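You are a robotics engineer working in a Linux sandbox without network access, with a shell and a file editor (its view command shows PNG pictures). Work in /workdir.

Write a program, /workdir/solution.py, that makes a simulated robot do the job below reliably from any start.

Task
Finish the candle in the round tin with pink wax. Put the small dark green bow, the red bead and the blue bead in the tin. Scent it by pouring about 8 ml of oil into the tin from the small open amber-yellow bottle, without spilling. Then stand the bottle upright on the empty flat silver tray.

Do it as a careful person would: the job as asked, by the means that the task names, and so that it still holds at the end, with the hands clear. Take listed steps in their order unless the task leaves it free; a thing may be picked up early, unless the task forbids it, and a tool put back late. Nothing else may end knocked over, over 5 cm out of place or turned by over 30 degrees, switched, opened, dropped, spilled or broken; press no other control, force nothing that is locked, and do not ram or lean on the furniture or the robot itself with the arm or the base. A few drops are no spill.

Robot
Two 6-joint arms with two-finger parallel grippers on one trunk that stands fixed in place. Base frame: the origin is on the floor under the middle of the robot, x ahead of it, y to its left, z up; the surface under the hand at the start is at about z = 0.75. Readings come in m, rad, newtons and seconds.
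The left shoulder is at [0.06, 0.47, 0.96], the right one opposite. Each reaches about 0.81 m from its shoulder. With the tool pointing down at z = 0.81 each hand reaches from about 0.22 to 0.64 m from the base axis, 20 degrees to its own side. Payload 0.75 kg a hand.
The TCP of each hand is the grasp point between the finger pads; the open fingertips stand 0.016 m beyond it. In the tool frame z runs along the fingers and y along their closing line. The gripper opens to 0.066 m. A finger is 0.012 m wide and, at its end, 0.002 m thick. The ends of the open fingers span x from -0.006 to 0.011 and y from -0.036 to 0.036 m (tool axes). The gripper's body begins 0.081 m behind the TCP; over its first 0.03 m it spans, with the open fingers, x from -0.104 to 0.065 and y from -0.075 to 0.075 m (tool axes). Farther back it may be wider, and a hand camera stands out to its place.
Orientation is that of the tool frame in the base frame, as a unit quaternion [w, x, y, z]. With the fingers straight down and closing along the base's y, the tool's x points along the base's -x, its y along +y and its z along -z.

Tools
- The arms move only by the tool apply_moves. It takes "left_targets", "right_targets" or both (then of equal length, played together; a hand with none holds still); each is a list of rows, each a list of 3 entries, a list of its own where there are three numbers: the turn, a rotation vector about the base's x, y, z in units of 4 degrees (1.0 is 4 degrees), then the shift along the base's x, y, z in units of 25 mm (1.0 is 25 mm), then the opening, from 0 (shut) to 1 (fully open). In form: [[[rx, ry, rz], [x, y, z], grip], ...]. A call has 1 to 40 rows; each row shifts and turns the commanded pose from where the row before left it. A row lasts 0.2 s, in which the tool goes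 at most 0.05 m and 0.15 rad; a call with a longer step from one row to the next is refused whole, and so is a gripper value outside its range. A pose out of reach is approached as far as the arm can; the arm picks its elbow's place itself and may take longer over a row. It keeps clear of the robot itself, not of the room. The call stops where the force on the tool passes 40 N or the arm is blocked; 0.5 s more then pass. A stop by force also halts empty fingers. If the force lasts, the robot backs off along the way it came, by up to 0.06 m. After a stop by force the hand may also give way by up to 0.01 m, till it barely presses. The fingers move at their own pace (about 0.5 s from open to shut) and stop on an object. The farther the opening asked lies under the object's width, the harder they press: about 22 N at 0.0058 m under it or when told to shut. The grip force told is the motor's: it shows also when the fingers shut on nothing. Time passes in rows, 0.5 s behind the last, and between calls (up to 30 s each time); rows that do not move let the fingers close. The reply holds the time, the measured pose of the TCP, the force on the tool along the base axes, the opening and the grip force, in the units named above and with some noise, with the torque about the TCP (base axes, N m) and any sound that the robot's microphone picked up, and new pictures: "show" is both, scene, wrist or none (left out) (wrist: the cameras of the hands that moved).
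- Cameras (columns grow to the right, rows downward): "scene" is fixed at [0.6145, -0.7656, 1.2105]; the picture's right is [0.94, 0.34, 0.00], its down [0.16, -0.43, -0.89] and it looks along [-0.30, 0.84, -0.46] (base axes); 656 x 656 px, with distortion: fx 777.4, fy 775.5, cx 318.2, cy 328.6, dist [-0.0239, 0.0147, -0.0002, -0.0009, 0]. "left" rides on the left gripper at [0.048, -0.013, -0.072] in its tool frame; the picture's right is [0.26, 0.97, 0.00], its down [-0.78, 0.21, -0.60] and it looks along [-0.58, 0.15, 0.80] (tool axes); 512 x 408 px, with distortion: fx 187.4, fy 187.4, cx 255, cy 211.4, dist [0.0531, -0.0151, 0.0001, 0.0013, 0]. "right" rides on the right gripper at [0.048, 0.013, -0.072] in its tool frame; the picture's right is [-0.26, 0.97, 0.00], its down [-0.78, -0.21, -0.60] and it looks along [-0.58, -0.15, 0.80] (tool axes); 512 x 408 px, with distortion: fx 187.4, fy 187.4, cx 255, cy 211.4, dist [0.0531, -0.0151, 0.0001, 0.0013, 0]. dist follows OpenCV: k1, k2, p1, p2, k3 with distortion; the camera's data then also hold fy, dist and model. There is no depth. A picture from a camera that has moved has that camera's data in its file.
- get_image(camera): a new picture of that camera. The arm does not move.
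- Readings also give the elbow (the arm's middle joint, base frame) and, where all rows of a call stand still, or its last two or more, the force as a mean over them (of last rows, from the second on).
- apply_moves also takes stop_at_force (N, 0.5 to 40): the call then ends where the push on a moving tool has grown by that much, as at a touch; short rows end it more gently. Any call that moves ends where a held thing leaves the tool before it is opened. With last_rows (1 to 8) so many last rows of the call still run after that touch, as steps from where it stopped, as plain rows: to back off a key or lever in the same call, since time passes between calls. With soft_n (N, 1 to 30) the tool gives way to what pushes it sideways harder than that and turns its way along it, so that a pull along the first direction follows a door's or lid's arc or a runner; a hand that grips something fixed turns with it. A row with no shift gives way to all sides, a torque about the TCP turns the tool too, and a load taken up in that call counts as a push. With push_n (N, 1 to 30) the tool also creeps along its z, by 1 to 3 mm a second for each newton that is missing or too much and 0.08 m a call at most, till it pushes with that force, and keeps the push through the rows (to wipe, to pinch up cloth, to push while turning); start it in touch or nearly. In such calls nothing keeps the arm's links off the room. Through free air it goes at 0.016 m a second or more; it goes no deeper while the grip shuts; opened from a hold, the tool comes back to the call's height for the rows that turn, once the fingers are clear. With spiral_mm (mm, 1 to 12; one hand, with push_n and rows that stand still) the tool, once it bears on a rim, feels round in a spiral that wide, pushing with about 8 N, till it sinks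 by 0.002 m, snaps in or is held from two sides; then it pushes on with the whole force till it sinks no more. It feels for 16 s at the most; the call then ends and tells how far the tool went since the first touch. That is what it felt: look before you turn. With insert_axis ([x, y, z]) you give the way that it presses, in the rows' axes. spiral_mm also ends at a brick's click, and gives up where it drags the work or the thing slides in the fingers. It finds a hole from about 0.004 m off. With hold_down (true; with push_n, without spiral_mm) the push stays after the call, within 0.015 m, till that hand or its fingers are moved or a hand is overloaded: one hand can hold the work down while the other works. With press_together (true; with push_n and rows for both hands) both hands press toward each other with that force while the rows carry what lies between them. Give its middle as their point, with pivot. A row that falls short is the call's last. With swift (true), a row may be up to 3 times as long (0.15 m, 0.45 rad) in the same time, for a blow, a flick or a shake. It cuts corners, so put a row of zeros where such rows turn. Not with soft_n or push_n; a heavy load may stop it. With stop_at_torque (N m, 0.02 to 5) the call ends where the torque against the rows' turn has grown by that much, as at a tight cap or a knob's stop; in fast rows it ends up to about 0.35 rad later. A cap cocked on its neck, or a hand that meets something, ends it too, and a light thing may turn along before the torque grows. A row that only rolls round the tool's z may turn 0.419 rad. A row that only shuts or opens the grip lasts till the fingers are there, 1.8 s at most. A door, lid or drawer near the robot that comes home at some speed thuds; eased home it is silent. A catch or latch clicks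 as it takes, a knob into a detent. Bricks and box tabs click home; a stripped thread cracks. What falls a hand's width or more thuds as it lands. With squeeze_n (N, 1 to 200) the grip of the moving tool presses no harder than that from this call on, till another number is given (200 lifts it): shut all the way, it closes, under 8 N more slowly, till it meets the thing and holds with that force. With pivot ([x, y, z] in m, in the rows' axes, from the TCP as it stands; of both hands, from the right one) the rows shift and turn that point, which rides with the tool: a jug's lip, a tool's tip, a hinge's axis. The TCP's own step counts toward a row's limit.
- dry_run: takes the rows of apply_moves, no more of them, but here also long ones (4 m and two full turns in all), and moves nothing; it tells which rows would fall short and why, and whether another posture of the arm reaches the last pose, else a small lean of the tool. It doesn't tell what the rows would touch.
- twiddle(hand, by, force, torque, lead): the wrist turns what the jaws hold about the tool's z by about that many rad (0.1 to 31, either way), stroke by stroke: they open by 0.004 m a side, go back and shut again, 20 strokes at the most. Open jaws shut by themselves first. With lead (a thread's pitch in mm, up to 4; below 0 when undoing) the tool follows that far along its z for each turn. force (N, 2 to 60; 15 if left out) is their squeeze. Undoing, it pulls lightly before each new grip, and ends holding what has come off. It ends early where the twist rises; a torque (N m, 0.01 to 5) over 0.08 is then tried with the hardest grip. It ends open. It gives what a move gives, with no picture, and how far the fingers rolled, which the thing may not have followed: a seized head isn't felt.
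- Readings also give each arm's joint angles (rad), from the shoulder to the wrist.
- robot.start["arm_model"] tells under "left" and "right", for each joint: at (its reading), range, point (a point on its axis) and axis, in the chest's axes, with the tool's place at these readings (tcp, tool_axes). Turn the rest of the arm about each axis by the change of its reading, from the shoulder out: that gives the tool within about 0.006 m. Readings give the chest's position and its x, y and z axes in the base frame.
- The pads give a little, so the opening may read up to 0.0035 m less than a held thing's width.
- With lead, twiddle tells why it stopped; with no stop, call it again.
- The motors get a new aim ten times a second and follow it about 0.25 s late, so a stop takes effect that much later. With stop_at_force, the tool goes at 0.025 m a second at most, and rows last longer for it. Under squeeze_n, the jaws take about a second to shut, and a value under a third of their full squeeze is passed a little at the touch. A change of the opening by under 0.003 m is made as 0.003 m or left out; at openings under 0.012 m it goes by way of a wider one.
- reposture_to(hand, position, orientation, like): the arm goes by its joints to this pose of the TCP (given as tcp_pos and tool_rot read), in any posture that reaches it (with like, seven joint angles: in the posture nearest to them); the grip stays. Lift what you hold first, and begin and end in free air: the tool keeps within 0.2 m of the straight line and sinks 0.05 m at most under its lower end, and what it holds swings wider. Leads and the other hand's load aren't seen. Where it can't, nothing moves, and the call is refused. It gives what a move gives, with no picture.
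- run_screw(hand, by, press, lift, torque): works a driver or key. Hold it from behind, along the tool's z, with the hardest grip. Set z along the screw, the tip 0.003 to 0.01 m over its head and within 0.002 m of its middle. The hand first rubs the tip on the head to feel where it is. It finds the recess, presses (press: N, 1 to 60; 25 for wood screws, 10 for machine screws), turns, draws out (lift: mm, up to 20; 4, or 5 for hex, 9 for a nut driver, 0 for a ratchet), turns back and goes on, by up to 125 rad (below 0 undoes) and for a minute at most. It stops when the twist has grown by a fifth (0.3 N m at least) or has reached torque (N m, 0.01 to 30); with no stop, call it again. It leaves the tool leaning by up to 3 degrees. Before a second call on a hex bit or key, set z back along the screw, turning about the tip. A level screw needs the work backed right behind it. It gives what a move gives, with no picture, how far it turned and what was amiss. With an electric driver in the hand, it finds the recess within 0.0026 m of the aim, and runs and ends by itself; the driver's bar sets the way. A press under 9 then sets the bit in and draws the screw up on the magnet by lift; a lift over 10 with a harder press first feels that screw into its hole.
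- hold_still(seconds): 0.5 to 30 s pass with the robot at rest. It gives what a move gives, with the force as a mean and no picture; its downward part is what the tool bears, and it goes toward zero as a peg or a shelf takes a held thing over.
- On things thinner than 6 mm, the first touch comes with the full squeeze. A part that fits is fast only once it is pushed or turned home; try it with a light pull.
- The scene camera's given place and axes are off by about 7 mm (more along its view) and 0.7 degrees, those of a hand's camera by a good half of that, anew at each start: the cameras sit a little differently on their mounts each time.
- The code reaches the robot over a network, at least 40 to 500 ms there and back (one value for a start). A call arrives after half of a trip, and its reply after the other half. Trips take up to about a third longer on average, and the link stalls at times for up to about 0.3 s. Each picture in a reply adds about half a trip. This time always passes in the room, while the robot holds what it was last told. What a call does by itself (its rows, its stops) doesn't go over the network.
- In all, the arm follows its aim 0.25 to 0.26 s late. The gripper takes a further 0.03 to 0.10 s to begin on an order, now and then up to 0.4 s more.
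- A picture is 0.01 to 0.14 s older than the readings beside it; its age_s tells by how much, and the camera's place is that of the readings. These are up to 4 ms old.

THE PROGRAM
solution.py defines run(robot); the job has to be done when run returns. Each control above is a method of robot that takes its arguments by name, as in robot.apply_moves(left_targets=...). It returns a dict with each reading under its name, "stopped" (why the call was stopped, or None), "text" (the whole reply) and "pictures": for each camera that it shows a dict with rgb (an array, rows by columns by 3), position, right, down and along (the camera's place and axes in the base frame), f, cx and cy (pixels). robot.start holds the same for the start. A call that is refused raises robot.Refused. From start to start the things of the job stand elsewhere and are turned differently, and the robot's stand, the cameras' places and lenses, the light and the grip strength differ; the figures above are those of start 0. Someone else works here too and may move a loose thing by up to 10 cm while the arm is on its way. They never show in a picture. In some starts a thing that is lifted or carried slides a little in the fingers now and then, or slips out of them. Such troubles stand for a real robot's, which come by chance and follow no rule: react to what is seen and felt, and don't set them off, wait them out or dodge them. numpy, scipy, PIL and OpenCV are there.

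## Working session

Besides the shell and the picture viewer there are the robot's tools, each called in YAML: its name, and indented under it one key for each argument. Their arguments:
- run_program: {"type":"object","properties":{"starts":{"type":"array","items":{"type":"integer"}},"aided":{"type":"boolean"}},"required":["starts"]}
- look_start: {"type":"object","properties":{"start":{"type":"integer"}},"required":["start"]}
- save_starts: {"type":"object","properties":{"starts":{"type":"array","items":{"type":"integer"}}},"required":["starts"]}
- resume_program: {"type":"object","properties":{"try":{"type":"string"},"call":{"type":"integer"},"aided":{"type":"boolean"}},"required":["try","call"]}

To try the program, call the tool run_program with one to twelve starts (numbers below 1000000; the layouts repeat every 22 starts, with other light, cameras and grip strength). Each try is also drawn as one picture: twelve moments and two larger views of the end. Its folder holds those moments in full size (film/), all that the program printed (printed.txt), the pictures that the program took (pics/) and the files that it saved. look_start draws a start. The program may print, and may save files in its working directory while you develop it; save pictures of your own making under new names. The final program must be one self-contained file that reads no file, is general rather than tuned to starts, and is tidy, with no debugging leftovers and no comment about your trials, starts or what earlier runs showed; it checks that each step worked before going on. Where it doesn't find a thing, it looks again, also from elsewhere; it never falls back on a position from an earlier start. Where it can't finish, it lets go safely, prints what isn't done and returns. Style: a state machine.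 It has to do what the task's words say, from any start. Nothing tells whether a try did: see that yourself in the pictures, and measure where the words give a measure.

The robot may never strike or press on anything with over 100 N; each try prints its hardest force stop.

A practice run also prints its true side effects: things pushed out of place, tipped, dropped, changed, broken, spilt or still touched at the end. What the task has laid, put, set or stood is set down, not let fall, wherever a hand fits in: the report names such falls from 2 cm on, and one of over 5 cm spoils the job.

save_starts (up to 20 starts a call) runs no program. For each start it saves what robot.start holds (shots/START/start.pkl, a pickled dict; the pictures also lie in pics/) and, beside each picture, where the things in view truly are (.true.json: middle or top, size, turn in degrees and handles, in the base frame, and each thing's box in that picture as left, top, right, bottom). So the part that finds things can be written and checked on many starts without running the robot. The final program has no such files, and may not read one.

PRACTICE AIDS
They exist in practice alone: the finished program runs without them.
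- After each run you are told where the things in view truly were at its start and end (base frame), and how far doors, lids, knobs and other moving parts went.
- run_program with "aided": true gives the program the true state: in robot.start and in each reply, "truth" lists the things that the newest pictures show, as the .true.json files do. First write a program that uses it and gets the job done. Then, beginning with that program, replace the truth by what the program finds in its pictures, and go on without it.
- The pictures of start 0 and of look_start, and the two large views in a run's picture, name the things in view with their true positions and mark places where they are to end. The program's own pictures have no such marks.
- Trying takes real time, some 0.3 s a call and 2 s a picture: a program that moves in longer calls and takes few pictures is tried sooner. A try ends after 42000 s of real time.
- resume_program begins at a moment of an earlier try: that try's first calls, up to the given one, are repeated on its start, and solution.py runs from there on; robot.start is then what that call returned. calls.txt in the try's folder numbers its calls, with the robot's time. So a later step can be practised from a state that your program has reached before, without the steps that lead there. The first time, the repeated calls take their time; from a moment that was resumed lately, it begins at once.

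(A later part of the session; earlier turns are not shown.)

```bash
cd /workdir/src; cat a_head.py b_arm.py c_view.py
```

```text
"""Finish a candle: put a bow and two beads in the tin, pour oil in, stand the bottle on the tray.

Lengths are in metres, angles in radians, volumes in millilitres, places in the base frame.
"""
import math
from dataclasses import dataclass

import cv2
import numpy as np
from scipy.optimize import least_squares
from scipy.spatial.transform import Rotation

TABLE = 0.75
UP = np.array([0.0, 0.0, 1.0])


class Trouble(Exception):
    """A step has not worked."""


# ---------------------------------------------------------------------------------------------
# Geometry

def rot(axis, angle):
    """Rotation matrices about x, y or z (0, 1, 2) for an array of angles."""
    angle = np.asarray(angle, float)
    i, j = (axis + 1) % 3, (axis + 2) % 3
    out = np.zeros(angle.shape + (3, 3))
    out[..., axis, axis] = 1
    out[..., i, i] = out[..., j, j] = np.cos(angle)
    out[..., j, i], out[..., i, j] = np.sin(angle), -np.sin(angle)
    return out


def turn(vector):
    return Rotation.from_rotvec(vector).as_matrix()


def turn_of(matrix):
    return Rotation.from_matrix(matrix).as_rotvec()


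def length(vectors):
    return np.linalg.norm(vectors, axis=-1)


def unit(vectors):
    return vectors / (length(vectors)[..., None] + 1e-12)


def level(heading):
    """Level unit vectors with these headings."""
    return rot(2, heading)[..., 0]


def lattice(xs, ys, zs):
    """All points with these coordinates, which are given in millimetres."""
    return np.array([(x, y, z) for x in xs for y in ys for z in zs]) * 1e-3


def tool_axes(heading, lean):
    """The tool with its closing line level and its fingers leaning from straight down to `heading`."""
    return rot(2, heading) @ rot(1, math.pi - np.asarray(lean))


# ---------------------------------------------------------------------------------------------
# Arms

UPPER_ARM, FOREARM, HAND = np.array([0.0596, 0.0, 0.3]), 0.3, 0.1997
JOINT_LOW = np.array([-2.9, -1.5, 0.8, -2.9, 0.22, -2.9])      # clear of stops and singular postures
JOINT_HIGH = np.array([2.9, 1.18, 2.95, 2.9, 2.1, 2.9])
SLACK = np.array([2.5, 18, 9, 5, 5, 7]) * 1e-3                  # how far a joint trails its aim
FULL_OPENING = 0.066


class Arm:
    """One arm. A posture is six true joint angles; `errors` holds what the readings lack."""

    def __init__(self, robot, side):
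        self.robot, self.side = robot, side
        self.mirror = 1 if side == "right" else -1
        self.errors = np.zeros(15)      # joint offsets, shift of the shoulder, turn and shift of the camera
        self.mount = np.zeros(3)        # that last shift as the fingertips show it
        self.opening = FULL_OPENING
        self.read(robot.start)
        place, axes = self.pose
        if length(turn_of(axes @ tool_axes(0, 0).T)) < 0.03:
            axes = tool_axes(0, 0)      # it has been told to point straight down and only sags
        self.aim, self.play = self.solve(place, axes), np.zeros(6)

    def joints_in(self, reply):
        m = self.mirror
        return np.array(reply[self.side + "_joint angles"])[[0, 1, 3, 4, 5, 6]] * [m, 1, 1, m, 1, m]

    def read(self, reply):
        self.reading = self.joints_in(reply)
        self.width = reply[self.side + "_gripper_width"]

    @property
    def shoulder(self):
        return np.array([0.06, -0.47 * self.mirror, 0.96]) + self.errors[6:9]

    @property
    def posture(self):
        return self.reading + self.errors[:6]

    @property
    def pose(self):
        return self.forward(self.posture)

    def links(self, q):
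        """Elbow, wrist and tool axes of postures."""
        axes = rot(2, q[..., 0]) @ rot(1, q[..., 1])
        elbow = self.shoulder + axes @ UPPER_ARM
        axes = axes @ rot(1, q[..., 2])
        wrist = elbow + FOREARM * axes[..., 2]
        return elbow, wrist, axes @ rot(2, q[..., 3]) @ rot(1, q[..., 4]) @ rot(2, q[..., 5])

    def forward(self, q):
        _, wrist, axes = self.links(q)
        return wrist + HAND * axes[..., 2], axes

    def solve(self, place, axes):
        """Postures for tool poses, within the joints' ranges or not."""
        x, y, z = np.moveaxis(place - HAND * axes[..., 2] - self.shoulder, -1, 0)
        upper, kink = length(UPPER_ARM), math.atan2(UPPER_ARM[0], UPPER_ARM[2])
        cosine = (x * x + y * y + z * z - upper ** 2 - FOREARM ** 2) / (2 * upper * FOREARM)
        bend = np.arccos(np.clip(cosine, -1, 1))
        waist = np.arctan2(y, x)
        pitch = np.arctan2(np.hypot(x, y), z) - np.arctan2(FOREARM * np.sin(bend), upper + FOREARM * np.cos(bend))
        w = np.swapaxes(rot(2, waist) @ rot(1, pitch + bend), -1, -2) @ axes
        return np.stack([waist, pitch - kink, bend + kink, np.arctan2(w[..., 1, 2], w[..., 0, 2]),
                         np.arccos(np.clip(w[..., 2, 2], -1, 1)), np.arctan2(w[..., 2, 1], -w[..., 2, 0])], -1)

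    def inverse(self, place, axes):
        """Postures for tool poses; NaN where there is none."""
        q = self.solve(place, axes)
        return np.where(((q > JOINT_LOW) & (q < JOINT_HIGH)).all(-1, keepdims=True), q, np.nan)

    def way(self, start, goal):
        """Postures between two: with the tool on a straight line where it can be, else with the joints."""
        places, axes = self.forward(np.array([start, goal]))
        swing = turn_of(axes[1] @ axes[0].T)
        share = np.linspace(0, 1, 3 + int(max(length(places[1] - places[0]) / 0.01, np.abs(goal - start).max() / 0.06)))[1:-1, None]
        between = self.inverse(places[0] + share * (places[1] - places[0]), turn(share * swing) @ axes[0])
        path = np.vstack([start, between, goal])
        return path if np.abs(np.diff(path, axis=0)).max() < 0.25 else np.linspace(start, goal, len(path))

    def posture_at(self, place, axes):
        posture = self.inverse(place, axes)
        if np.isnan(posture).any():
            raise Trouble(f"the {self.side} arm does not reach there")
        return posture

    def slide(self, place, axes, speed=0.06):
        """Move straight to a pose near by."""
        self.follow(self.way(self.posture, self.posture_at(place, axes)), speed)

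    def follow(self, path, speed=0.15, spin=0.45, **options):
        """Move through postures, leading each joint by its slack."""
        steps = np.maximum(length(np.diff(self.forward(path)[0], axis=0)) / speed,
                           np.abs(np.diff(path, axis=0)).sum(1) / 2 / spin)
        steps = np.maximum(steps, np.abs(np.diff(path, axis=0)).max(1) / spin)
        clock = np.r_[0, np.cumsum(steps + 1e-9)]
        times = np.linspace(0, clock[-1], 2 + int(clock[-1] / 0.2))
        postures = np.stack([np.interp(times, clock, joint) for joint in path.T], -1)
        sag, lead, aims = self.aim - self.play - self.posture, self.play, []
        for before, after in zip(postures, postures[1:]):
            lead = np.clip(lead + SLACK * (after - before) / 0.001, -SLACK, SLACK)
            aims.append(after + sag + lead)
        self.send(aims, **options)

    def settle(self, place, axes, within=0.0015, tries=4):
        """Close in on a pose near by; returns the distance left."""
        for _ in range(tries):
            now, now_axes = self.pose
            goal = self.inverse(place, now_axes if length(turn_of(axes @ now_axes.T)) < 0.02 else axes)
            if length(place - now) < within or np.isnan(goal).any():
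                break
            gap = goal - self.posture
            worth = np.abs(gap) > np.array([1, 1, 1.5, 4, 3, 6]) * 1e-3
            self.send([self.aim + np.where(worth, 0.85 * gap + np.sign(gap) * SLACK - self.play, -self.play / 2)])
        return length(place - self.pose[0])

    def touch(self, place, axes):
        """Lower the tool to a pose where it meets something, and take the push off again."""
        sag = self.aim - self.play - self.posture
        self.slide(place - 0.002 * UP, axes, 0.025)
        self.send([self.posture + sag - self.play / 2])
        self.play = np.clip(self.aim - sag - self.posture, -SLACK, SLACK)

    def roll(self, angle, spin):
        """Turn the last joint alone."""
        self.send(self.aim + np.outer(np.linspace(0, angle, 2 + int(abs(angle) / spin / 0.2))[1:], np.eye(6)[5]))

    def wait(self, seconds):
        self.send([self.aim] * round(seconds / 0.2))

    def grip(self, opening, **options):
        self.opening = opening
        self.send([self.aim] * 4, **options)

    def send(self, aims, **options):
        """Give the motors these aims, a row each."""
        aims = np.vstack([self.aim, aims])
        places, axes = self.forward(aims)
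        turns = turn_of(axes[1:] @ np.swapaxes(axes[:-1], 1, 2))
        rows = []
        for swing, shift in zip(turns, np.diff(places, axis=0)):
            parts = 1 + int(max(length(swing) / 0.145, length(shift) / 0.048))
            rows += [[(np.degrees(swing) / 4 / parts).tolist(), (shift / 0.025 / parts).tolist(),
                      self.opening / FULL_OPENING]] * parts
        before = self.reading
        for first in range(0, len(rows), 40):
            reply = self.robot.apply_moves(**{self.side + "_targets": rows[first:first + 40]}, **options)
            self.read(reply)
            if reply["stopped"]:
                self.aim, self.play = self.reading.copy(), np.zeros(6)
                raise Trouble(f"the {self.side} arm stopped: {reply['stopped']}")
        moved = self.reading - before
        self.play = np.clip(self.play + aims[-1] - self.aim - moved, -SLACK, SLACK)
        self.play = np.where(np.abs(moved) > 0.015, np.sign(aims[-1] - aims[max(-4, -len(aims))]) * SLACK, self.play)
        self.aim = aims[-1]


# ---------------------------------------------------------------------------------------------
# Pictures

WOOD = np.array([0.72, 0.60, 0.37])     # the bench top in balanced colour

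# One finger in the tool frame, y counted from its pad: the outline that the hand's camera sees,
# and the corners of a wedge that holds it.
FINGER_OUTLINE = np.array([[13.8, 17, -14.7], [9, 0, 15.3], [-1, 0, 15.3], [-12.8, 3.4, -14.7]]) * 1e-3
FINGER_WEDGE = np.array([[9, 0, 15.5], [-1, 0, 15.5], [14, 17, -15], [-14, 2, -15], [18, 0, -40], [18, 28, -40],
                         [-25, 2, -40], [-30, 2, -60]]) * 1e-3


def white_balance(rgb):
    """The gains that give the bench top its proper colour."""
    r, g, b = pixels = rgb.reshape(-1, 3)[::7].T + 1.0
    wooden = (r > 1.05 * g) & (r < 1.6 * g) & (g > 1.25 * b) & (r > 60)
    return WOOD / np.median(pixels[:, wooden], axis=1) if wooden.mean() > 0.02 else np.full(3, 1 / 255)


def sample(image, pixels):
    """Picture values at pixel positions of any shape."""
    flat = pixels.reshape(-1, 2).astype(np.float32)
    padded = np.vstack([flat, np.zeros((-len(flat) % 1024, 2), np.float32)]).reshape(-1, 1024, 2)
    values = cv2.remap(image, padded, None, cv2.INTER_LINEAR, borderMode=cv2.BORDER_REPLICATE)
    return values.reshape((-1,) + image.shape[2:])[:len(flat)].reshape(pixels.shape[:-1] + image.shape[2:])


def search(score, start, spread, rounds=8, count=600):
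    """The values near `start` with the best score (cross-entropy method), and that score."""
    random = np.random.default_rng(0)
    middle, spread = np.array(start, float), np.array(spread, float)
    for step in range(rounds):
        trials = middle + spread * random.standard_normal((count, len(middle)))
        scores = score(trials, 1 - step / (rounds - 1))
        best = trials[np.argsort(-scores)[:count // 25]]
        middle, spread = best.mean(0), 0.8 * best.std(0) + 0.25 * spread
    return middle, scores.max()


class View:
    """A picture in balanced colour, with the camera's pose as corrected by `errors`."""

    def __init__(self, picture, gains, errors, arm=None):
        self.colour = cv2.GaussianBlur(picture["rgb"] * gains.astype(np.float32), (0, 0), 0.7)
        self.yellow = ratio(self.colour[..., 1], self.colour[..., 2])
        dark = -np.log(self.colour[..., 2] + 0.05)
        self.amber = (self.yellow + 0.5 * dark * (self.yellow / 0.2).clip(0, 1)) / 1.75     # yellow and dark at once
        self.focal = np.array([picture["f"], picture.get("fy", picture["f"])])
        self.reach = 0.0026 * self.focal[0]     # where a pixel gets too wide for a bead
        self.centre = np.array([picture["cx"], picture["cy"]])
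        self.lens = np.array(picture.get("dist", np.zeros(5)), float)
        self.told_place = np.array(picture["position"], float)
        self.told_axes = turn(turn_of(np.array([picture["right"], picture["down"], picture["along"]]).T))
        self.arm, self.errors = arm, errors
        if arm:
            self.reading, self.width = arm.reading, arm.width
            tcp, axes = arm.forward(arm.reading)
            self.told_place = (self.told_place - tcp + errors[6:9]) @ axes
            self.told_axes = axes.T @ self.told_axes
        self.correct()
        self.mask_fingers()

    def correct(self):
        self.tool = self.arm.forward(self.reading + self.errors[:6]) if self.arm else (np.zeros(3), np.eye(3))
        self.place = self.from_tool(self.told_place + self.errors[-3:])
        self.axes = self.tool[1] @ self.told_axes @ turn(self.errors[-6:-3])

    def project(self, points):
        local = (points - self.place) @ self.axes
        flat = local[..., :2] / np.maximum(local[..., 2:], 1e-3)
        square = np.minimum((flat ** 2).sum(-1, keepdims=True), 3.5)
        k1, k2, p1, p2, _ = self.lens
        bent = flat * (1 + k1 * square + k2 * square ** 2 + 2 * (flat @ [[p2], [p1]])) + square * [p2, p1]
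        return bent * self.focal + self.centre

    def rays(self, pixels):
        matrix = np.array([[self.focal[0], 0, self.centre[0]], [0, self.focal[1], self.centre[1]], [0, 0, 1]])
        flat = cv2.undistortPoints(np.array(pixels, float).reshape(-1, 1, 2), matrix, self.lens)[:, 0]
        return unit(np.c_[flat, np.ones(len(flat))] @ self.axes.T).reshape(np.shape(pixels)[:-1] + (3,))

    def at_height(self, pixels, z):
        """Where the pixels' rays come down to the height z."""
        rays = self.rays(pixels)
        return self.place + rays * ((z - self.place[2]) / np.minimum(rays[..., 2], -1e-3))[..., None]

    def from_tool(self, points):
        return self.tool[0] + points @ self.tool[1].T

    def shows(self, points):
        """Which points are in the picture, near enough to tell, and not behind the fingers."""
        return (sample(self.free, self.project(points)) > 0) & (length(points - self.place) < self.reach)

    def across(self, image, line, gap):
        """How much greater `image` is on the right of each piece of a line than on its left; 0 if hidden."""
        pixels = self.project(line)
        middles, steps = (pixels[..., 1:, :] + pixels[..., :-1, :]) / 2, np.diff(pixels, axis=-2)
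        right = gap * unit(steps[..., ::-1] * [-1, 1])
        return ((sample(image, middles + right) - sample(image, middles - right)).T * sample(self.free, middles).T).T

    def mask_fingers(self):
        self.free = np.pad(np.ones(np.subtract(self.colour.shape[:2], 4), np.uint8), 2)
        for side in (1, -1) if self.arm else ():
            wedge = self.from_tool((FINGER_WEDGE + [0, self.width / 2, 0]) * [1, side, 1])
            self.hide(np.vstack([self.project(wedge), self.centre + [[900 * side, 200], [900 * side, 1000]]]))

    def hide(self, pixels):
        """Disregard all that lies between these pixels."""
        hull = cv2.convexHull(np.clip(pixels, -2000, 2000).astype(np.int32))
        cv2.fillConvexPoly(self.free, hull, 0)
        cv2.polylines(self.free, [hull], True, 0, 4)


def mount_shift(views):
    """How far a hand's camera sits off its nominal place, from the outline of the open fingers."""
    view = views[0]
    view.free[:] = 1
    light = np.log(0.1 + np.percentile([v.colour[..., 0] for v in views], 75, axis=0)).astype(np.float32)
    edge = np.vstack([np.linspace(a, b, n, endpoint=False) for a, b, n in zip(FINGER_OUTLINE, FINGER_OUTLINE[1:], (10, 4, 10))])
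    edge = edge + [0, view.width / 2, 0]
    edges = view.from_tool(np.array([edge, edge[::-1] * [1, -1, 1]]))

    def score(shifts, coarse):
        moved = edges - (shifts @ view.tool[1].T)[:, None, None]
        return np.tanh(view.across(light, moved, 1 + 2 * coarse) / 0.8).mean((1, 2))

    return view.errors[-3:] + search(score, np.zeros(3), np.full(3, 0.005), 10, 1500)[0]
```

```bash
cd /workdir/src; cat d_blobs.py e_calib.py f_large.py
```

```text
# ---------------------------------------------------------------------------------------------
# Small things, found by their colour

BOW, RED_BEAD, BLUE_BEAD, TIN, CAP, PALE_BEAD = "green bow", "red bead", "blue bead", "tin", "cap", "pale bead"


@dataclass
class Kind:
    colour: object      # how well balanced r, g, b match it; 1 is the edge of the thing
    sure: float         # the match in a good view of it
    eye: float          # height of what that colour shows
    span: tuple         # least and greatest width of that
    radius: float
    height: float


def ratio(a, b):
    return np.log((a + 0.03) / (b + 0.03))


KINDS = {
    BOW: Kind(lambda r, g, b: np.minimum(np.minimum(ratio(0.6, r) / 0.45, (ratio(g, b) + 0.1) / 0.15), 2.25 + ratio(g, r) / 0.1),
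              2.0, 0.003, (0.007, 0.021), 0.011, 0.005),
    RED_BEAD: Kind(lambda r, g, b: np.minimum(ratio(r, g) / 0.5, ratio(r, b) / 0.4), 1.9, 0.0065, (0.008, 0.018), 0.0065, 0.013),
    BLUE_BEAD: Kind(lambda r, g, b: np.minimum(ratio(b, r) / 0.3, ratio(b, g) / 0.19), 1.6, 0.0065, (0.006, 0.018), 0.0065, 0.013),
    TIN: Kind(lambda r, g, b: np.minimum(np.minimum(ratio(r, g) / 0.22, ratio(b, g) / 0.05), r / 0.5),
              1.5, 0.018, (0.022, 0.06), 0.029, 0.026),
    CAP: Kind(lambda r, g, b: np.minimum(b / 0.6, 0.2 / (np.abs(ratio(r, b)) + 1e-3)), 1.3, 0.015, (0.018, 0.043), 0.018, 0.015),
    PALE_BEAD: Kind(lambda r, g, b: np.minimum(0.3 / (np.abs(ratio(r, b)) + 1e-3), b / 0.4),
                    1.25, 0.0065, (0.007, 0.017), 0.0065, 0.013),
}


@dataclass
class Sighting:
    view: View
    pixel: np.ndarray
    place: np.ndarray
    heading: float      # of its long side
    on_wood: float      # the share of its surroundings that is bare bench
    strength: float     # how well its colour matches


def woodiness(colour):
    r, g, b = np.moveaxis(colour, -1, 0)
    return (np.abs(ratio(r, g) - 0.19) < 0.13) & (np.abs(ratio(g, b) - 0.47) < 0.25) & (r > 0.3)


def sightings(view, name):
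    """The patches in a picture that have the colour and the size of a thing lying on the bench."""
    kind = KINDS[name]
    match = kind.colour(*np.moveaxis(view.colour, -1, 0))
    mask = (match > 1).astype(np.uint8)
    found = []
    for contour in cv2.findContours(mask, cv2.RETR_LIST, cv2.CHAIN_APPROX_NONE)[0]:
        if len(contour) < 6 or cv2.contourArea(contour, True) > 0 or not view.free[contour[:, 0, 1], contour[:, 0, 0]].all():
            continue
        patch = cv2.fillPoly(np.zeros_like(mask), [contour if name == BOW else cv2.convexHull(contour)], 1)
        pixels = np.argwhere(patch)[:, ::-1]
        rays, points = view.rays(pixels), view.at_height(pixels, TABLE + kind.eye)
        distance = length(points - view.place)
        areas = (rays @ view.axes[:, 2]) ** 3 * distance ** 2 / view.focal.prod()
        if distance.max() > view.reach:
            continue
        if "bead" in name:
            place = view.at_height(view.project(view.place + (areas / distance ** 2) @ rays * 1e3), TABLE + kind.eye)
        else:
            areas = areas / -rays[:, 2]
            place = areas @ points / areas.sum()
        spread, directions = np.linalg.eigh(np.cov(points[:, :2].T))
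        if not kind.span[0] < 2 * math.sqrt(areas.sum() / math.pi) < kind.span[1] or spread[1] > (1.2 * kind.radius) ** 2:
            continue
        ring = place + (kind.radius + 0.012) * level(np.arange(16) * math.pi / 8)
        found.append(Sighting(view, view.project(place), place, math.atan2(*directions[::-1, 1]),
                              woodiness(sample(view.colour, view.project(ring))).mean(),
                              np.percentile(match[patch > 0], 75)))
    return found


def agreed(seen, within):
    """Groups of sightings, one a view, that agree on a place; the best supported comes first."""
    groups, seen = [], list(seen)
    while seen:
        places = np.array([s.place for s in seen])
        near = length(places[:, None] - places) < within
        middle = np.median(places[near[near.sum(1).argmax()]], axis=0)
        gaps = length(places - middle)
        order = [i for i in np.argsort(-gaps) if gaps[i] <= max(within, gaps.min())]
        groups.append(list({id(seen[i].view): seen[i] for i in order}.values()))
        seen = [s for i, s in enumerate(seen) if i not in order]
    return groups


def find_small(name, views, near, within):
    """The nearest camera's sighting of a small thing, or None. In a single view, `near` is where it is expected."""
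    alone = len(views) == 1

    def weight(group):
        return sum(min(1, (s.strength - 1.15) / (KINDS[name].sure - 1.15)) ** 2 * (0.3 + 0.7 * s.on_wood)
                   + 0.35 * (alone and length((s.place - near)[:2]) < 0.012) for s in group)

    seen = [s for view in views for s in sightings(view, name) if s.strength > 1.15 and length((s.place - near)[:2]) < within]
    group = max(agreed(seen, 0.008), key=weight, default=[])
    return min(group, key=lambda s: length(s.place - s.view.place)) if weight(group) > (0.4 if alone else 0.75) else None


# ---------------------------------------------------------------------------------------------
# Calibration of arms and cameras against each other

BENCH_MIDDLE, BENCH_REACH = np.array([0.42, -0.03, TABLE]), 0.45


def adjust(views, tracks):
    """Fit the errors of arms and cameras so that all sightings in a track meet in one place."""
    owners = list({id(view.errors): view for view in views}.values())
    expected = np.concatenate([np.r_[np.zeros(12), v.arm.mount] if v.arm else np.zeros(6) for v in owners])
    spread = np.concatenate([np.repeat([0.02, 0.05, 0.005, 0.006, 0.0008] if v.arm else [0.007, 0.006], 3) for v in owners])
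    places = np.array([np.median([s.place for s in track], axis=0) for track in tracks])
    marks = [(view, [(i, s.pixel) for i, track in enumerate(tracks) for s in track if s.view is view]) for view in views]

    def misfit(values):
        *errors, flat = np.split(values, np.cumsum([len(v.errors) for v in owners]))
        places[:, :2] = flat.reshape(-1, 2)
        for owner, error in zip(owners, errors):
            owner.errors[:] = error
        gaps = []
        for view, mark in marks:
            view.correct()
            gaps += [(view.project(places[i]) - pixel) / (0.5 if view.arm else 1.0) for i, pixel in mark]
        gaps = np.array(gaps) / (1 + length(np.array(gaps))[:, None] ** 2 / 2) ** 0.3
        return np.r_[gaps.ravel(), (np.concatenate(errors) - expected) / spread]

    start = np.concatenate([v.errors for v in owners] + [places[:, :2].ravel()])
    misfit(least_squares(misfit, start, x_scale=0.01, max_nfev=25, ftol=1e-4).x)


def calibrate(arms, views):
    """Find the errors of arms and cameras from many views of the bench."""
    for arm in arms:
        arm.mount = arm.errors[12:] = mount_shift([view for view in views if view.arm is arm])
    for view in views:
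        view.correct()
        view.mask_fingers()
    for names, within in (((RED_BEAD, BLUE_BEAD, TIN, CAP), 0.05), (KINDS, 0.008)):
        groups = [agreed([s for view in views for s in sightings(view, name)
                          if length(s.place - BENCH_MIDDLE) < BENCH_REACH and s.on_wood > 0.6], within) for name in names]
        tracks = [group[0] for group in groups if group and len(group[0]) > 2]
        if len(tracks) < 2:
            raise Trouble("too little is seen to calibrate the cameras")
        adjust(views, tracks)


# ---------------------------------------------------------------------------------------------
# Larger things, found by their shape

BOTTLE, TRAY = "bottle", "tray"
BOTTLE_RADIUS, NECK_RADIUS, BOTTLE_HEIGHT = 0.0175, 0.0145, 0.067
BORE, NECK_BORE, BOTTLE_FLOOR = 0.0163, 0.0132, 0.0015
BOTTLE_SIDE = np.array([(0, BORE)] + [(h, BOTTLE_RADIUS) for h in np.linspace(0.004, 0.048, 8)]
                       + [(h, NECK_RADIUS) for h in np.linspace(0.053, BOTTLE_HEIGHT, 4)])
TIN_RADIUS, TIN_HEIGHT, WAX_RADIUS, WAX_LEVEL = 0.028, 0.026, 0.0255, TABLE + 0.014
TRAY_HALF, TRAY_HEIGHT, TRAY_FLOOR = np.array([0.11, 0.065]), 0.012, TABLE + 0.004
POT_RADIUS, POT_RIM = 0.07, TABLE + 0.129
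HANDLE_END, HANDLE_HALF_WIDTH, HANDLE_LEVEL = 0.185, 0.012, TABLE + 0.125
CELL = 0.004


def chart(z):
    """A level grid over the part of the bench that the arms can work in."""
    x, y = np.meshgrid(np.arange(0.15, 0.9, CELL), np.arange(-0.5, 0.55, CELL), indexing="ij")
    return np.stack([x, y, np.full_like(x, z)], -1)


def overhead(views, measure, points):
    """The mean of a measure of colour over the views that show each point from above; 0 where none does."""
    total, count = 0, 0.5
    for view in views:
        shown = view.shows(points) & (unit(points - view.place)[..., 2] < -0.3)
        total, count = total + shown * measure(sample(view.colour, view.project(points))), count + shown
    return (total / count).astype(np.float32)


def greyness(colour):
    """1 on bare metal, -1 on the bench, 0 on anything else."""
    r, g, b = np.moveaxis(colour, -1, 0)
    return 1.0 * ((np.abs(ratio(r, b)) < 0.22) & (np.abs(ratio(r, g)) < 0.12) & (g > 0.27)) - woodiness(colour)


def find_tray(views):
    """The tray's middle and heading, and how well it matches (1 at best)."""
    grid = chart(TABLE + 0.006)
    grey = overhead(views, greyness, grid)
    offsets = grid[:71, :71] - grid[35, 35]
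    best = (-1, None, None)
    for heading in np.radians(np.arange(0, 180, 3)):
        beyond = (np.abs(offsets @ rot(2, heading))[..., :2] - TRAY_HALF).max(-1)
        inside, around = beyond < -0.003, (beyond > 0.003) & (beyond < 0.016)
        match = cv2.filter2D(grey, -1, (inside / inside.sum() - around / around.sum()) / 2, borderType=cv2.BORDER_CONSTANT)
        if match.max() > best[0]:
            best = (match.max(), grid.reshape(-1, 3)[match.argmax()], heading)
    return best[1], best[2], best[0]


def find_pot(views):
    """The middle of the melting pot's rim, the heading of its wire handle, and how well the rim matches."""
    grid = chart(POT_RIM)
    light = overhead(views, lambda colour: np.log(colour.min(-1) + 0.1) - np.log(0.4), grid)
    offsets = grid[:41, :41] - grid[20, 20]
    radii, angles = length(offsets), np.arctan2(offsets[..., 1], offsets[..., 0])
    match = 0
    for part in range(12):
        sector = np.floor(angles * 6 / math.pi) % 12 == part
        rim, well = sector & (np.abs(radii - POT_RADIUS) < 0.004), sector & (np.abs(radii - POT_RADIUS + 0.016) < 0.006)
        match = match + np.tanh(cv2.filter2D(light, -1, rim / rim.sum() - well / well.sum()) / 0.25) / 12
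    middle = grid.reshape(-1, 3)[match.argmax()] * [1, 1, 0] + HANDLE_LEVEL * UP

    headings = np.radians(np.arange(90, 270, 1.0))[:, None]
    spine = middle + np.linspace(POT_RADIUS + 0.03, HANDLE_END - 0.012, 12)[:, None] * level(headings)
    aside = level(headings + math.pi / 2)
    votes = 0
    for view in views:
        gap = 0.002 * view.focal[0] / length(middle - view.place) + 0.5
        for offset in np.outer([-1, 1], HANDLE_HALF_WIDTH + np.array([-0.003, 0, 0.003])).ravel():
            left, right = (view.across(view.yellow, spine + (offset + step) * aside, gap) for step in (0.003, -0.003))
            votes = votes + np.tanh(np.minimum(-left, right).clip(0) / 0.1).mean(-1) ** 2
    return middle, headings[votes.argmax(), 0], match.max()


def around_bottle(eye, foot, axis):
    """Directions square to bottles' axes, toward the eye and to its side, and the distance to the eye."""
    toward = eye - foot
    toward = toward - (toward * axis).sum(-1, keepdims=True) * axis
    return unit(toward)[:, None], np.cross(axis, unit(toward))[:, None], length(toward)[:, None, None]


def bottle_outline(eye, foot, axis):
    """The outlines of bottles as seen from `eye`."""
    toward, aside, distance = around_bottle(eye, foot, axis)
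    heights, radii = BOTTLE_SIDE[:, :1], BOTTLE_SIDE[:, 1:]
    grazing = np.arccos(np.minimum(radii / distance, 1))
    above = ((eye - foot) * axis).sum(-1)[:, None, None] > BOTTLE_HEIGHT
    share = np.linspace(0, 1, 8)[1:-1, None]
    mouth = grazing[:, -1:] + share * (np.where(above, 2 * math.pi, 0) - 2 * grazing[:, -1:])
    angles = np.concatenate([grazing, mouth, -grazing[:, ::-1], (2 * share - 1) * grazing[:, :1], grazing[:, :1]], 1)
    order = np.r_[np.arange(len(radii)), [-1] * 6, np.arange(len(radii))[::-1], [0] * 7]
    return foot[:, None] + heights[order] * axis[:, None] + radii[order] * (np.cos(angles) * toward + np.sin(angles) * aside)


def bottle_hint(view, feet):
    """How much yellower than their surroundings the places over these feet are."""
    body = feet[:, None] + np.outer([0.012, 0.03, 0.048], UP)
    aside = 0.026 * unit(np.cross(UP, view.place - feet))[:, None]
    middle, left, right = (sample(view.yellow, view.project(body + k * aside)) for k in (0, 1, -1))
    return (np.clip(middle - np.maximum(left, right), -0.1, 0.25) * view.shows(body)).mean(-1)


def tin_hint(view, feet):
    """How much of the wax would be pink, less how much around it is."""
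    rings = feet[:, None, None] + np.multiply.outer([0.012, 0.045], level(np.arange(6) * math.pi / 3)) + 0.018 * UP
    pink = (KINDS[TIN].colour(*np.moveaxis(sample(view.colour, view.project(rings)), -1, 0)) > 1) & view.shows(rings)
    return pink.mean(-1) @ [1, -1]


def tin_outline(_, feet):
    return feet[:, None] + TIN_RADIUS * level(np.linspace(2 * math.pi, 0, 33)) + TIN_HEIGHT * UP


# For each round thing: its outline as seen from a place, the shade that is greater on the left of that, and a cheap hint.
ROUND = {
    BOTTLE: (lambda eye, feet: bottle_outline(eye, feet, UP + 0 * feet), lambda view: view.amber, bottle_hint),
    TIN: (tin_outline, lambda view: view.yellow, tin_hint),
}


def find_round(name, views, near, within, floor=TABLE):
    """The middle of the foot of the bottle or the tin, and how well its outline matches there (1 at best)."""
    outline, shade, hint = ROUND[name]
    feet = chart(floor).reshape(-1, 3)
    feet = feet[length((feet - near)[:, :2]) < within]
    hints = sum(hint(view, feet) for view in views)

    def score(trials, coarse):
        trials = np.c_[trials, np.full(len(trials), floor)]
        gaps = [1 + (0.0007 + 0.004 * coarse) * view.focal[0] / length(trials[0] - view.place) for view in views]
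        return sum(np.tanh(-view.across(shade(view), outline(view.place, trials), gap) / 0.2).mean(-1) for view, gap in zip(views, gaps))

    starts = [near]
    for _ in range(2 + 6 // len(views)):
        starts.append(feet[hints.argmax()])
        hints[length(feet - starts[-1]) < 0.02] = -np.inf
    flat, match = max((search(score, start[:2], [0.007] * 2, 7, 150) for start in starts), key=lambda pair: pair[1])
    foot = np.r_[flat, floor]
    return foot, match / max(0.7, sum(view.shows(outline(view.place, foot[None])).mean() for view in views))


def find_in_wax(name, view, tin):
    """Where a trinket lies in the tin, from a picture taken above it; None if it isn't seen there."""
    points = lattice(range(-23, 24), range(-23, 24), [0])
    points = points[length(points) < WAX_RADIUS - 0.002] + [*tin[:2], WAX_LEVEL]
    points = points[view.shows(points)]
    if len(points) < 500:
        return None
    colour = sample(view.colour, view.project(points))
    if name == BOW:
        matches = colour.max(-1) < 0.45 * np.median(colour.max(-1))
    else:
        matches = KINDS[name].colour(*colour.T) > 1.4
    note("  wax", name, len(points), matches.sum())
    return np.median(points[matches], axis=0) if 20 < matches.sum() < 400 else None
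```

```bash
cd /workdir/src; cat g_room.py h_oil.py i_plan.py
```

```text
# ---------------------------------------------------------------------------------------------
# What stands where, and ways past it

BENCH, POT = "bench", "pot"
MARGIN = 0.02       # the gap kept where there is room for it


# Points on the hand in the tool frame: finger rail, camera, motor housing; and on one finger.
HAND_SHELL = np.vstack(
    [lattice((-32, 0, 32), range(-75, 76, 25), (-81, -110)), lattice((40, 66), (-35, 0, 35), (-66, -100))]
    + [lattice([x], (-27, 0, 27), [z]) for x, z in ((-60, -85), (-84, -95), (-108, -105), (-128, -125), (-110, -150), (-60, -150))])
FINGER_SHELL = np.vstack([lattice(xs, (0, thick), [z]) for z, xs, thick in (
    (16, (-1, 9), 2), (8, (-4, 11), 6), (0, (-7, 12), 9), (-15, (-14, 14), 18), (-30, (-20, 17), 26),
    (-45, (-27, 20), 30), (-60, (-32, 22), 32))])
LINK_RADIUS = 0.04


def hand_shell(opening):
    finger = FINGER_SHELL + [0, opening / 2, 0]
    return np.vstack([HAND_SHELL, finger, finger * [1, -1, 1]])


def solid(place, top, radius=0.0, half=(0, 0), heading=0.0, bottom=0.0, hollow=False):
    """An upright prism whose plan is a rectangle grown by `radius`; if hollow, only its wall."""
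    return (*place[:2], heading, *half, radius, bottom, top, hollow)


class Room:
    """The places of the things' feet and their headings, and the checks of postures against them."""

    def __init__(self):
        self.places, self.headings = {}, {}
        self.in_tin = {}        # the trinkets there, each with its offset from the tin's middle
        self.random = np.random.default_rng(0)
        self.whim = np.zeros(3)     # a liking for some headings, so that a step that has failed is tried another way

    def solids(self, but):
        known = {name: place for name, place in self.places.items() if name not in but}
        found = [solid((0, 0), 0.85, half=(0.19, 1))]       # the robot's own stand
        if BENCH not in but:
            found.append(solid((0, 0), TABLE, half=(2, 2)))
        for name, place in known.items():
            if name == TIN:
                found.append(solid(place, TABLE + TIN_HEIGHT, TIN_RADIUS - 0.001, hollow=True))
            elif name == BOTTLE:
                found.append(solid(place, place[2] + BOTTLE_HEIGHT, BOTTLE_RADIUS))
            elif name == TRAY:
                found.append(solid(place, TABLE + TRAY_HEIGHT, half=TRAY_HALF, heading=self.headings[TRAY]))
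            elif name == POT:       # with its hot plate, its handle, and the clutter behind and beside it
                heading = self.headings[POT]
                found += [solid(place, TABLE + 0.15, 0.105),
                          solid(place + level(heading) * HANDLE_END / 2, HANDLE_LEVEL + 0.01, 0.018,
                                (HANDLE_END / 2 - 0.018, 0), heading, HANDLE_LEVEL - 0.008),
                          solid(place + [0.48, 0, 0], TABLE + 0.1, half=(0.5, 1)),
                          solid(place + [0, 0.4, 0], TABLE + 0.04, half=(0.08, 0.26))]
            else:
                found.append(solid(place, place[2] + KINDS[name].height, KINDS[name].radius))
        return np.array(found, np.float32).T

    def gaps(self, arm, postures, shell, but=()):
        """The gap between the arm and each solid, for each posture; `shell` is the hand with its load."""
        elbow, wrist, axes = arm.links(postures)
        tcp = wrist + HAND * axes[..., 2]
        links = [wrist + share * (end - wrist) for end, shares in ((tcp, (0.15, 0.3)), (elbow, np.arange(0, 1, 0.12))) for share in shares]
        points = np.concatenate([tcp[:, None] + shell @ np.swapaxes(axes, 1, 2), np.stack(links, 1)], 1)
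        px, py, pz = np.moveaxis(points, -1, 0).astype(np.float32)[..., None]
        x, y, heading, half_x, half_y, radius, bottom, top, hollow = self.solids(but)
        along = np.abs((px - x) * np.cos(heading) + (py - y) * np.sin(heading)) - half_x
        aside = np.abs((py - y) * np.cos(heading) - (px - x) * np.sin(heading)) - half_y
        flat = np.hypot(along.clip(0), aside.clip(0)) + np.maximum(along, aside).clip(None, 0) - radius
        flat, high = np.where(hollow > 0, np.abs(flat), flat), np.maximum(pz - top, bottom - pz)
        gaps = np.hypot(flat.clip(0), high.clip(0)) + np.maximum(flat, high).clip(None, 0)
        gaps[:, len(shell):] -= LINK_RADIUS
        return gaps.min(1)

    def rate(self, arm, places, axes, shell, but=()):
        """How roomy and easy each row of tool poses is: 1 at best, -inf where it can't be done."""
        postures = arm.inverse(places, axes)
        possible = np.flatnonzero(np.abs(np.diff(postures, axis=1)).max((1, 2)) < 0.7)
        scores = np.full(len(places), -np.inf)
        for part in np.array_split(possible, 1 + len(possible) // 50) if len(possible) else ():
            q = postures[part]
            gap = self.gaps(arm, q.reshape(-1, 6), shell, but).reshape(len(part), -1).min(1)
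            strain = ((1 - np.minimum(q - JOINT_LOW, JOINT_HIGH - q) / 0.3).clip(0) ** 2).sum(-1).max(-1)
            scores[part] = np.where(gap > 0.001, np.sqrt(gap.clip(0, MARGIN) / MARGIN) - 0.5 * strain, -np.inf)
        return scores

    def route(self, arm, goal, shell, rise, upright=None):
        """Postures from the arm's own to `goal`, with gaps that widen away from both ends if they can.

        Trees of ways grow from both ends till they meet. Detours go up to `rise` high; `upright` is a tool axis to keep so."""
        ends = np.array([arm.posture, goal])
        end_gaps = self.gaps(arm, ends, shell) - 0.003
        places, axes = arm.forward(ends)
        swing = turn_of(axes[1] @ axes[0].T)

        def clear(path):
            track, track_axes = arm.forward(path)
            if upright is not None and (track_axes @ upright)[:, 2].min() < math.cos(0.5):
                return False
            wanted = (end_gaps + widening * length(track[:, None] - places)[..., None]).min(1).clip(None, MARGIN)
            return (self.gaps(arm, path, shell) >= wanted).all()

        def grown(tree, stop):
            for path in (tree[0], *sorted(tree[1:], key=lambda path: length(path[-1] - stop))[:2]):
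                onward = arm.way(path[-1], stop)
                if clear(onward):
                    tree.append(np.vstack([path, onward[1:]]))
                    return tree[-1]
            return None

        for widening, widths in ((0.2, np.linspace(0, 0.5, 300)), (0, np.linspace(0, 1.2, 900))):
            if clear(arm.way(*ends)):
                return arm.way(*ends)
            trees = [ends[:1]], [ends[1:]]
            for wide in widths ** 0.7:
                share = np.clip(self.random.uniform(-0.2, 1.2), 0, 1)
                detour = self.random.normal(0, 0.15 * wide, 3) * [1, 1, 0] + rise * min(1, 4 * wide) * self.random.uniform(0.3, 1) * UP
                stop = arm.inverse(places[0] + share * (places[1] - places[0]) + detour,
                                   rot(2, self.random.normal(0, wide)) @ turn(share * swing) @ axes[0])
                if not np.isnan(stop).any():
                    there, back = grown(trees[0], stop), grown(trees[1], stop)
                    if there is not None and back is not None:
                        return np.vstack([there, back[-2::-1]])
        raise Trouble(f"there is no free way for the {arm.side} arm")


# ---------------------------------------------------------------------------------------------
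# The bottle in the hand

ML_PER_METRE = 885                  # what the bottle's body holds for its height
MENISCUS = 0.0025                   # how far oil stands over the lip before it runs
BOTTLE_LEAN = math.radians(55)      # lets the hand's camera see the bottle from the side
BOTTLE_GRIP, BOTTLE_AHEAD = 0.039, 0.0045       # the TCP over its foot, and its axis ahead of the TCP


@dataclass
class Hold:
    """The foot and the axis of the bottle in the tool frame."""
    foot: np.ndarray
    axis: np.ndarray

    @property
    def slipping(self):
        """Whether the fingers have come near the neck or the bottle has swung far."""
        return -self.foot @ self.axis > BOTTLE_GRIP + 0.011 or self.axis @ PLAIN_HOLD.axis < math.cos(0.18)

    def shell(self):
        aside = unit(np.cross(self.axis, [0, 1, 0]))
        ring = BOTTLE_RADIUS * level(np.arange(8) * math.pi / 4)[:, :2] @ [aside, np.cross(self.axis, aside)]
        return np.vstack([hand_shell(2 * BOTTLE_RADIUS)] + [self.foot + h * self.axis + ring for h in np.linspace(0, BOTTLE_HEIGHT, 4)])

    def standing(self, headings):
        """Tool axes that have the bottle upright, and the TCP's place from its foot."""
        axes = tool_axes(headings, math.acos(-self.axis[2]))
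        return axes, -axes @ self.foot

    def lip(self, axes):
        """Where oil leaves the tilted bottle, from the TCP, and the level direction that it goes in."""
        axis = axes @ self.axis
        downhill = unit(axis[..., 2:] * axis - UP)
        return axes @ self.foot + BOTTLE_HEIGHT * axis + NECK_RADIUS * downhill, unit(axis * [1, 1, 0])

    def tilt(self, axes):
        return math.acos(np.clip((axes @ self.axis)[2], -1, 1))

    def roll_for(self, tilt):
        """The roll about the tool's z that tilts the upright bottle so far."""
        square = self.axis[2] ** 2
        return math.acos(np.clip((math.cos(tilt) - square) / (1 - square), -1, 1))


PLAIN_HOLD = Hold(tool_axes(0, BOTTLE_LEAN).T @ [BOTTLE_AHEAD, 0, -BOTTLE_GRIP], tool_axes(0, BOTTLE_LEAN).T @ UP)


def kept_at(tilt):
    """How much the bottle can hold at this tilt."""
    step = 2e-4
    heights, across = np.meshgrid(np.arange(BOTTLE_FLOOR, BOTTLE_HEIGHT, step), np.arange(-BORE, BORE, step))
    chords = 2 * np.sqrt((np.interp(heights, [0.048, 0.053], [BORE, NECK_BORE]) ** 2 - across ** 2).clip(0))
    wet = (heights - BOTTLE_HEIGHT) * math.cos(tilt) + (across + NECK_BORE) * math.sin(tilt) < MENISCUS
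    return chords[wet].sum() * step ** 2 / (math.pi * BORE ** 2) * ML_PER_METRE


def tilt_keeping(volume):
    """The tilt at which the bottle holds just this much."""
    tilts = np.radians(np.arange(115, 20, -1.0))
    return np.interp(volume, [kept_at(tilt) for tilt in tilts], tilts)


def bottle_arcs(eye, foot, axis, height, radius, side):
    """Arcs on the near (side 1) or far (-1) side of bottles, with the way to the foot on their left as seen from `eye`."""
    toward, aside, _ = around_bottle(eye, foot, axis)
    angles = np.linspace(1.15, -1.15, 17)[:, None]
    return (foot + height * axis)[:, None] + radius * (side * np.cos(angles) * toward + np.sin(angles) * aside)


def fit_hold(view, hold, spread):
    """The bottle's pose in the tool frame from close by, and how well it matches.

    `spread` is how far it may be from `hold`: shifted onward, aside and up, and tipped onward and aside."""
    frame = np.array([np.cross([0, 1, 0], hold.axis), [0, 1, 0], hold.axis])

    def poses(trials):
        tipped = trials[:, 3:] @ frame[:2]
        return hold.foot + trials[:, :3] @ frame - BOTTLE_GRIP * tipped, unit(hold.axis + tipped)

    def score(trials, coarse):
        foot, axis = poses(trials)
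        foot, axis, gap = view.from_tool(foot), axis @ view.tool[1].T, 1.2 + 3 * coarse
        sides = np.tanh(-view.across(view.amber, bottle_outline(view.place, foot, axis), gap) / 0.2)
        mouth = np.tanh(-view.across(view.yellow, bottle_arcs(view.place, foot, axis, BOTTLE_HEIGHT, NECK_RADIUS, -1), gap) / 0.12)
        base = np.tanh(view.across(view.amber, bottle_arcs(view.place, foot, axis, 0, BORE, 1), gap) / 0.2)
        return 0.6 * sides.mean(-1) + 0.1 * mouth.mean(-1) + 0.3 * base.mean(-1) - 0.006 * ((trials / spread) ** 2).sum(-1)

    best, match = search(score, np.zeros(5), spread, 11, 700)
    foot, axis = poses(best[None])
    return Hold(foot[0], axis[0]), match


def find_hold(view):
    """How the bottle sits in the fingers, however far it has slid, and how well that matches."""
    fits = [fit_hold(view, Hold(PLAIN_HOLD.foot - slid * PLAIN_HOLD.axis, PLAIN_HOLD.axis),
                     np.array([0.004, 0.001, 0.004, 0.08, 0.012])) for slid in np.arange(0, 0.035, 0.006)]
    return fit_hold(view, max(fits, key=lambda fit: fit[1])[0], np.array([0.002, 0.0005, 0.002, 0.04, 0.005]))


def oil_volume(views, hold, most):
    """How much the upright bottle holds, from the outline of the oil's surface, and how clear that is."""
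    volumes, match = np.arange(0.5, most, 0.08), 0
    for view in views:
        middles = view.from_tool(hold.foot + np.outer(BOTTLE_FLOOR + volumes / ML_PER_METRE, hold.axis))
        near, far = (view.across(np.log(view.colour + 0.05), bottle_arcs(view.place, middles, UP, 0, BORE, side), 1.0)
                     for side in (1, -1))
        match = match + (2 * np.tanh(near[..., 1:].mean(-1) / 0.15) + np.tanh(length(far) / 0.2)).mean(-1) / 3 / len(views)
    best = match.argmax()
    weights = (match - 0.7 * match[best]).clip(0) * (np.abs(volumes - volumes[best]) < 1.2)
    return weights @ volumes / (weights.sum() + 1e-9), match[best]


# ---------------------------------------------------------------------------------------------
# Choosing the tool's poses

TRINKETS = (BOW, RED_BEAD, BLUE_BEAD)
HEADINGS = np.radians(np.arange(-180, 180, 15))
TRINKET_LEANS = np.radians([0, 10, 20, 30, 40])
TRINKET_OPENING = 0.038
NIP = np.array([0.004, 0, 0.011])       # where in the tool frame a trinket is held
CARRY = 0.045 * UP                      # things are carried low, just over the tin


@dataclass
class Plan:
    """A pose of the tool; false if it can't be had."""
    score: float
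    place: np.ndarray
    axes: np.ndarray
    way: int = 0        # of the roll that pours

    def __bool__(self):
        return bool(self.score > -np.inf)


def combine(*values):
    """All combinations of the values, as one array for each."""
    indices = np.indices([len(v) for v in values]).reshape(len(values), -1)
    return [np.asarray(v)[i] for v, i in zip(values, indices)]


def nipping(foot, axes):
    """The TCP's place with the fingertips on the level of `foot` and the nip over it."""
    depth = -(axes @ FINGER_OUTLINE[1:3].T)[..., 2, :].min(-1)
    return foot - (axes @ NIP) * [1, 1, 0] + depth[..., None] * UP


def withdrawal(name, axes):
    """The shift that takes the open hand clear of a thing."""
    return -0.07 * axes[..., 2] if name == BOTTLE else 0.06 * UP


def shifted(places, axes, *offsets):
    """Rows of poses: each pose, and then that pose moved by each of the offsets."""
    return np.stack([places] + [places + offset for offset in offsets], 1), np.stack([axes] * (1 + len(offsets)), 1)


def best_plan(room, arm, poses, shell, but, liking=0.0):
    """The first pose of the best row of poses; of equals, the nearest to the arm's own."""
    places, axes = poses
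    change = np.nan_to_num(np.abs(arm.inverse(places[:, 0], axes[:, 0]) - arm.posture).max(-1))
    scores = room.rate(arm, places, axes, shell, but) + liking - 0.04 * change + axes[:, 0, :, 1] @ room.whim
    return Plan(scores.max(), places[scores.argmax(), 0], axes[scores.argmax(), 0])


def plan_take(room, arm, name, foot):
    if name == BOTTLE:
        axes, offsets = PLAIN_HOLD.standing(np.radians(np.arange(-180, 180, 5)))
        poses = shifted(foot + offsets, axes, CARRY, withdrawal(name, axes) / 2, withdrawal(name, axes))
        return best_plan(room, arm, poses, hand_shell(FULL_OPENING), (name,))
    headings, leans = combine(HEADINGS, TRINKET_LEANS)
    axes = tool_axes(headings, leans)
    liking = -0.4 * leans ** 2 - (name == BOW) * np.sin(headings - room.headings[name]) ** 2
    poses = shifted(nipping(foot, axes), axes, withdrawal(name, axes) / 2, withdrawal(name, axes))
    return best_plan(room, arm, poses, hand_shell(TRINKET_OPENING), (name, BENCH), liking)


def plan_set(room, arm, name, hold, feet, liking, but=()):
    """A plan to set a thing down with its foot on one of `feet`."""
    if name == BOTTLE:
        headings, index = combine(HEADINGS, np.arange(len(feet)))
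        axes, offsets = hold.standing(headings)
        places, shell, liking = feet[index] + offsets, np.vstack([hand_shell(FULL_OPENING), hold.shell()]), liking[index]
    else:
        headings, leans, index = combine(HEADINGS[::2], TRINKET_LEANS, np.arange(len(feet)))
        axes, body = tool_axes(headings, leans), NIP + 0.002 * UP + KINDS[name].radius * level(np.arange(8) * math.pi / 4)
        places, shell, liking = nipping(feet[index], axes), np.vstack([hand_shell(0.02), body]), liking[index] - 0.4 * leans ** 2
    return best_plan(room, arm, shifted(places, axes, CARRY, withdrawal(name, axes)), shell, (name, BENCH, *but), liking)


def plan_drop(room, arm, name):
    """A plan to let a trinket go just over the wax, away from those that lie in it."""
    spots = [*room.places[TIN][:2], WAX_LEVEL + 0.008] + (0.005 + KINDS[name].radius / 2) * level(np.arange(8) * math.pi / 4)
    gaps = [length((spots - room.places[TIN] - offset)[:, :2]) - KINDS[other].radius for other, offset in room.in_tin.items()]
    return plan_set(room, arm, name, None, spots, np.min(gaps + [np.full(len(spots), 0.015)], axis=0) / 0.02 - 0.75)


def plan_stand(room, arm, hold):
    """A plan to stand the bottle on the tray, well inside its rim."""
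    x, y = combine(np.linspace(-1, 1, 7), np.linspace(-1, 1, 3))
    offsets = np.c_[np.c_[x, y] * (TRAY_HALF - 0.04), 0 * x] @ rot(2, room.headings[TRAY]).T
    return plan_set(room, arm, BOTTLE, hold, [*room.places[TRAY][:2], TRAY_FLOOR] + offsets, -0.15 * (x ** 2 + y ** 2), (TRAY,))


def plan_pour(room, arm, hold, tilt):
    """A plan for the upright bottle beside the tin, such that a roll to that tilt brings its lip over the wax."""
    axes, plans = hold.standing(HEADINGS)[0], []
    for way in (1, -1):
        lip, onward = hold.lip(axes @ rot(2, way * hold.roll_for(tilt)))
        places = (room.places[TIN] - 0.003 * onward - lip) * [1, 1, 0] + (TABLE - (axes @ hold.foot)[:, 2:]) * UP + CARRY
        rolled = axes[:, None] @ rot(2, way * np.linspace(0, hold.roll_for(math.radians(102)), 7))
        plans.append(best_plan(room, arm, (np.stack([places] * 7, 1), rolled), hold.shell(), (BOTTLE,)))
        plans[-1].way = way
    return max(plans, key=lambda plan: plan.score)
```

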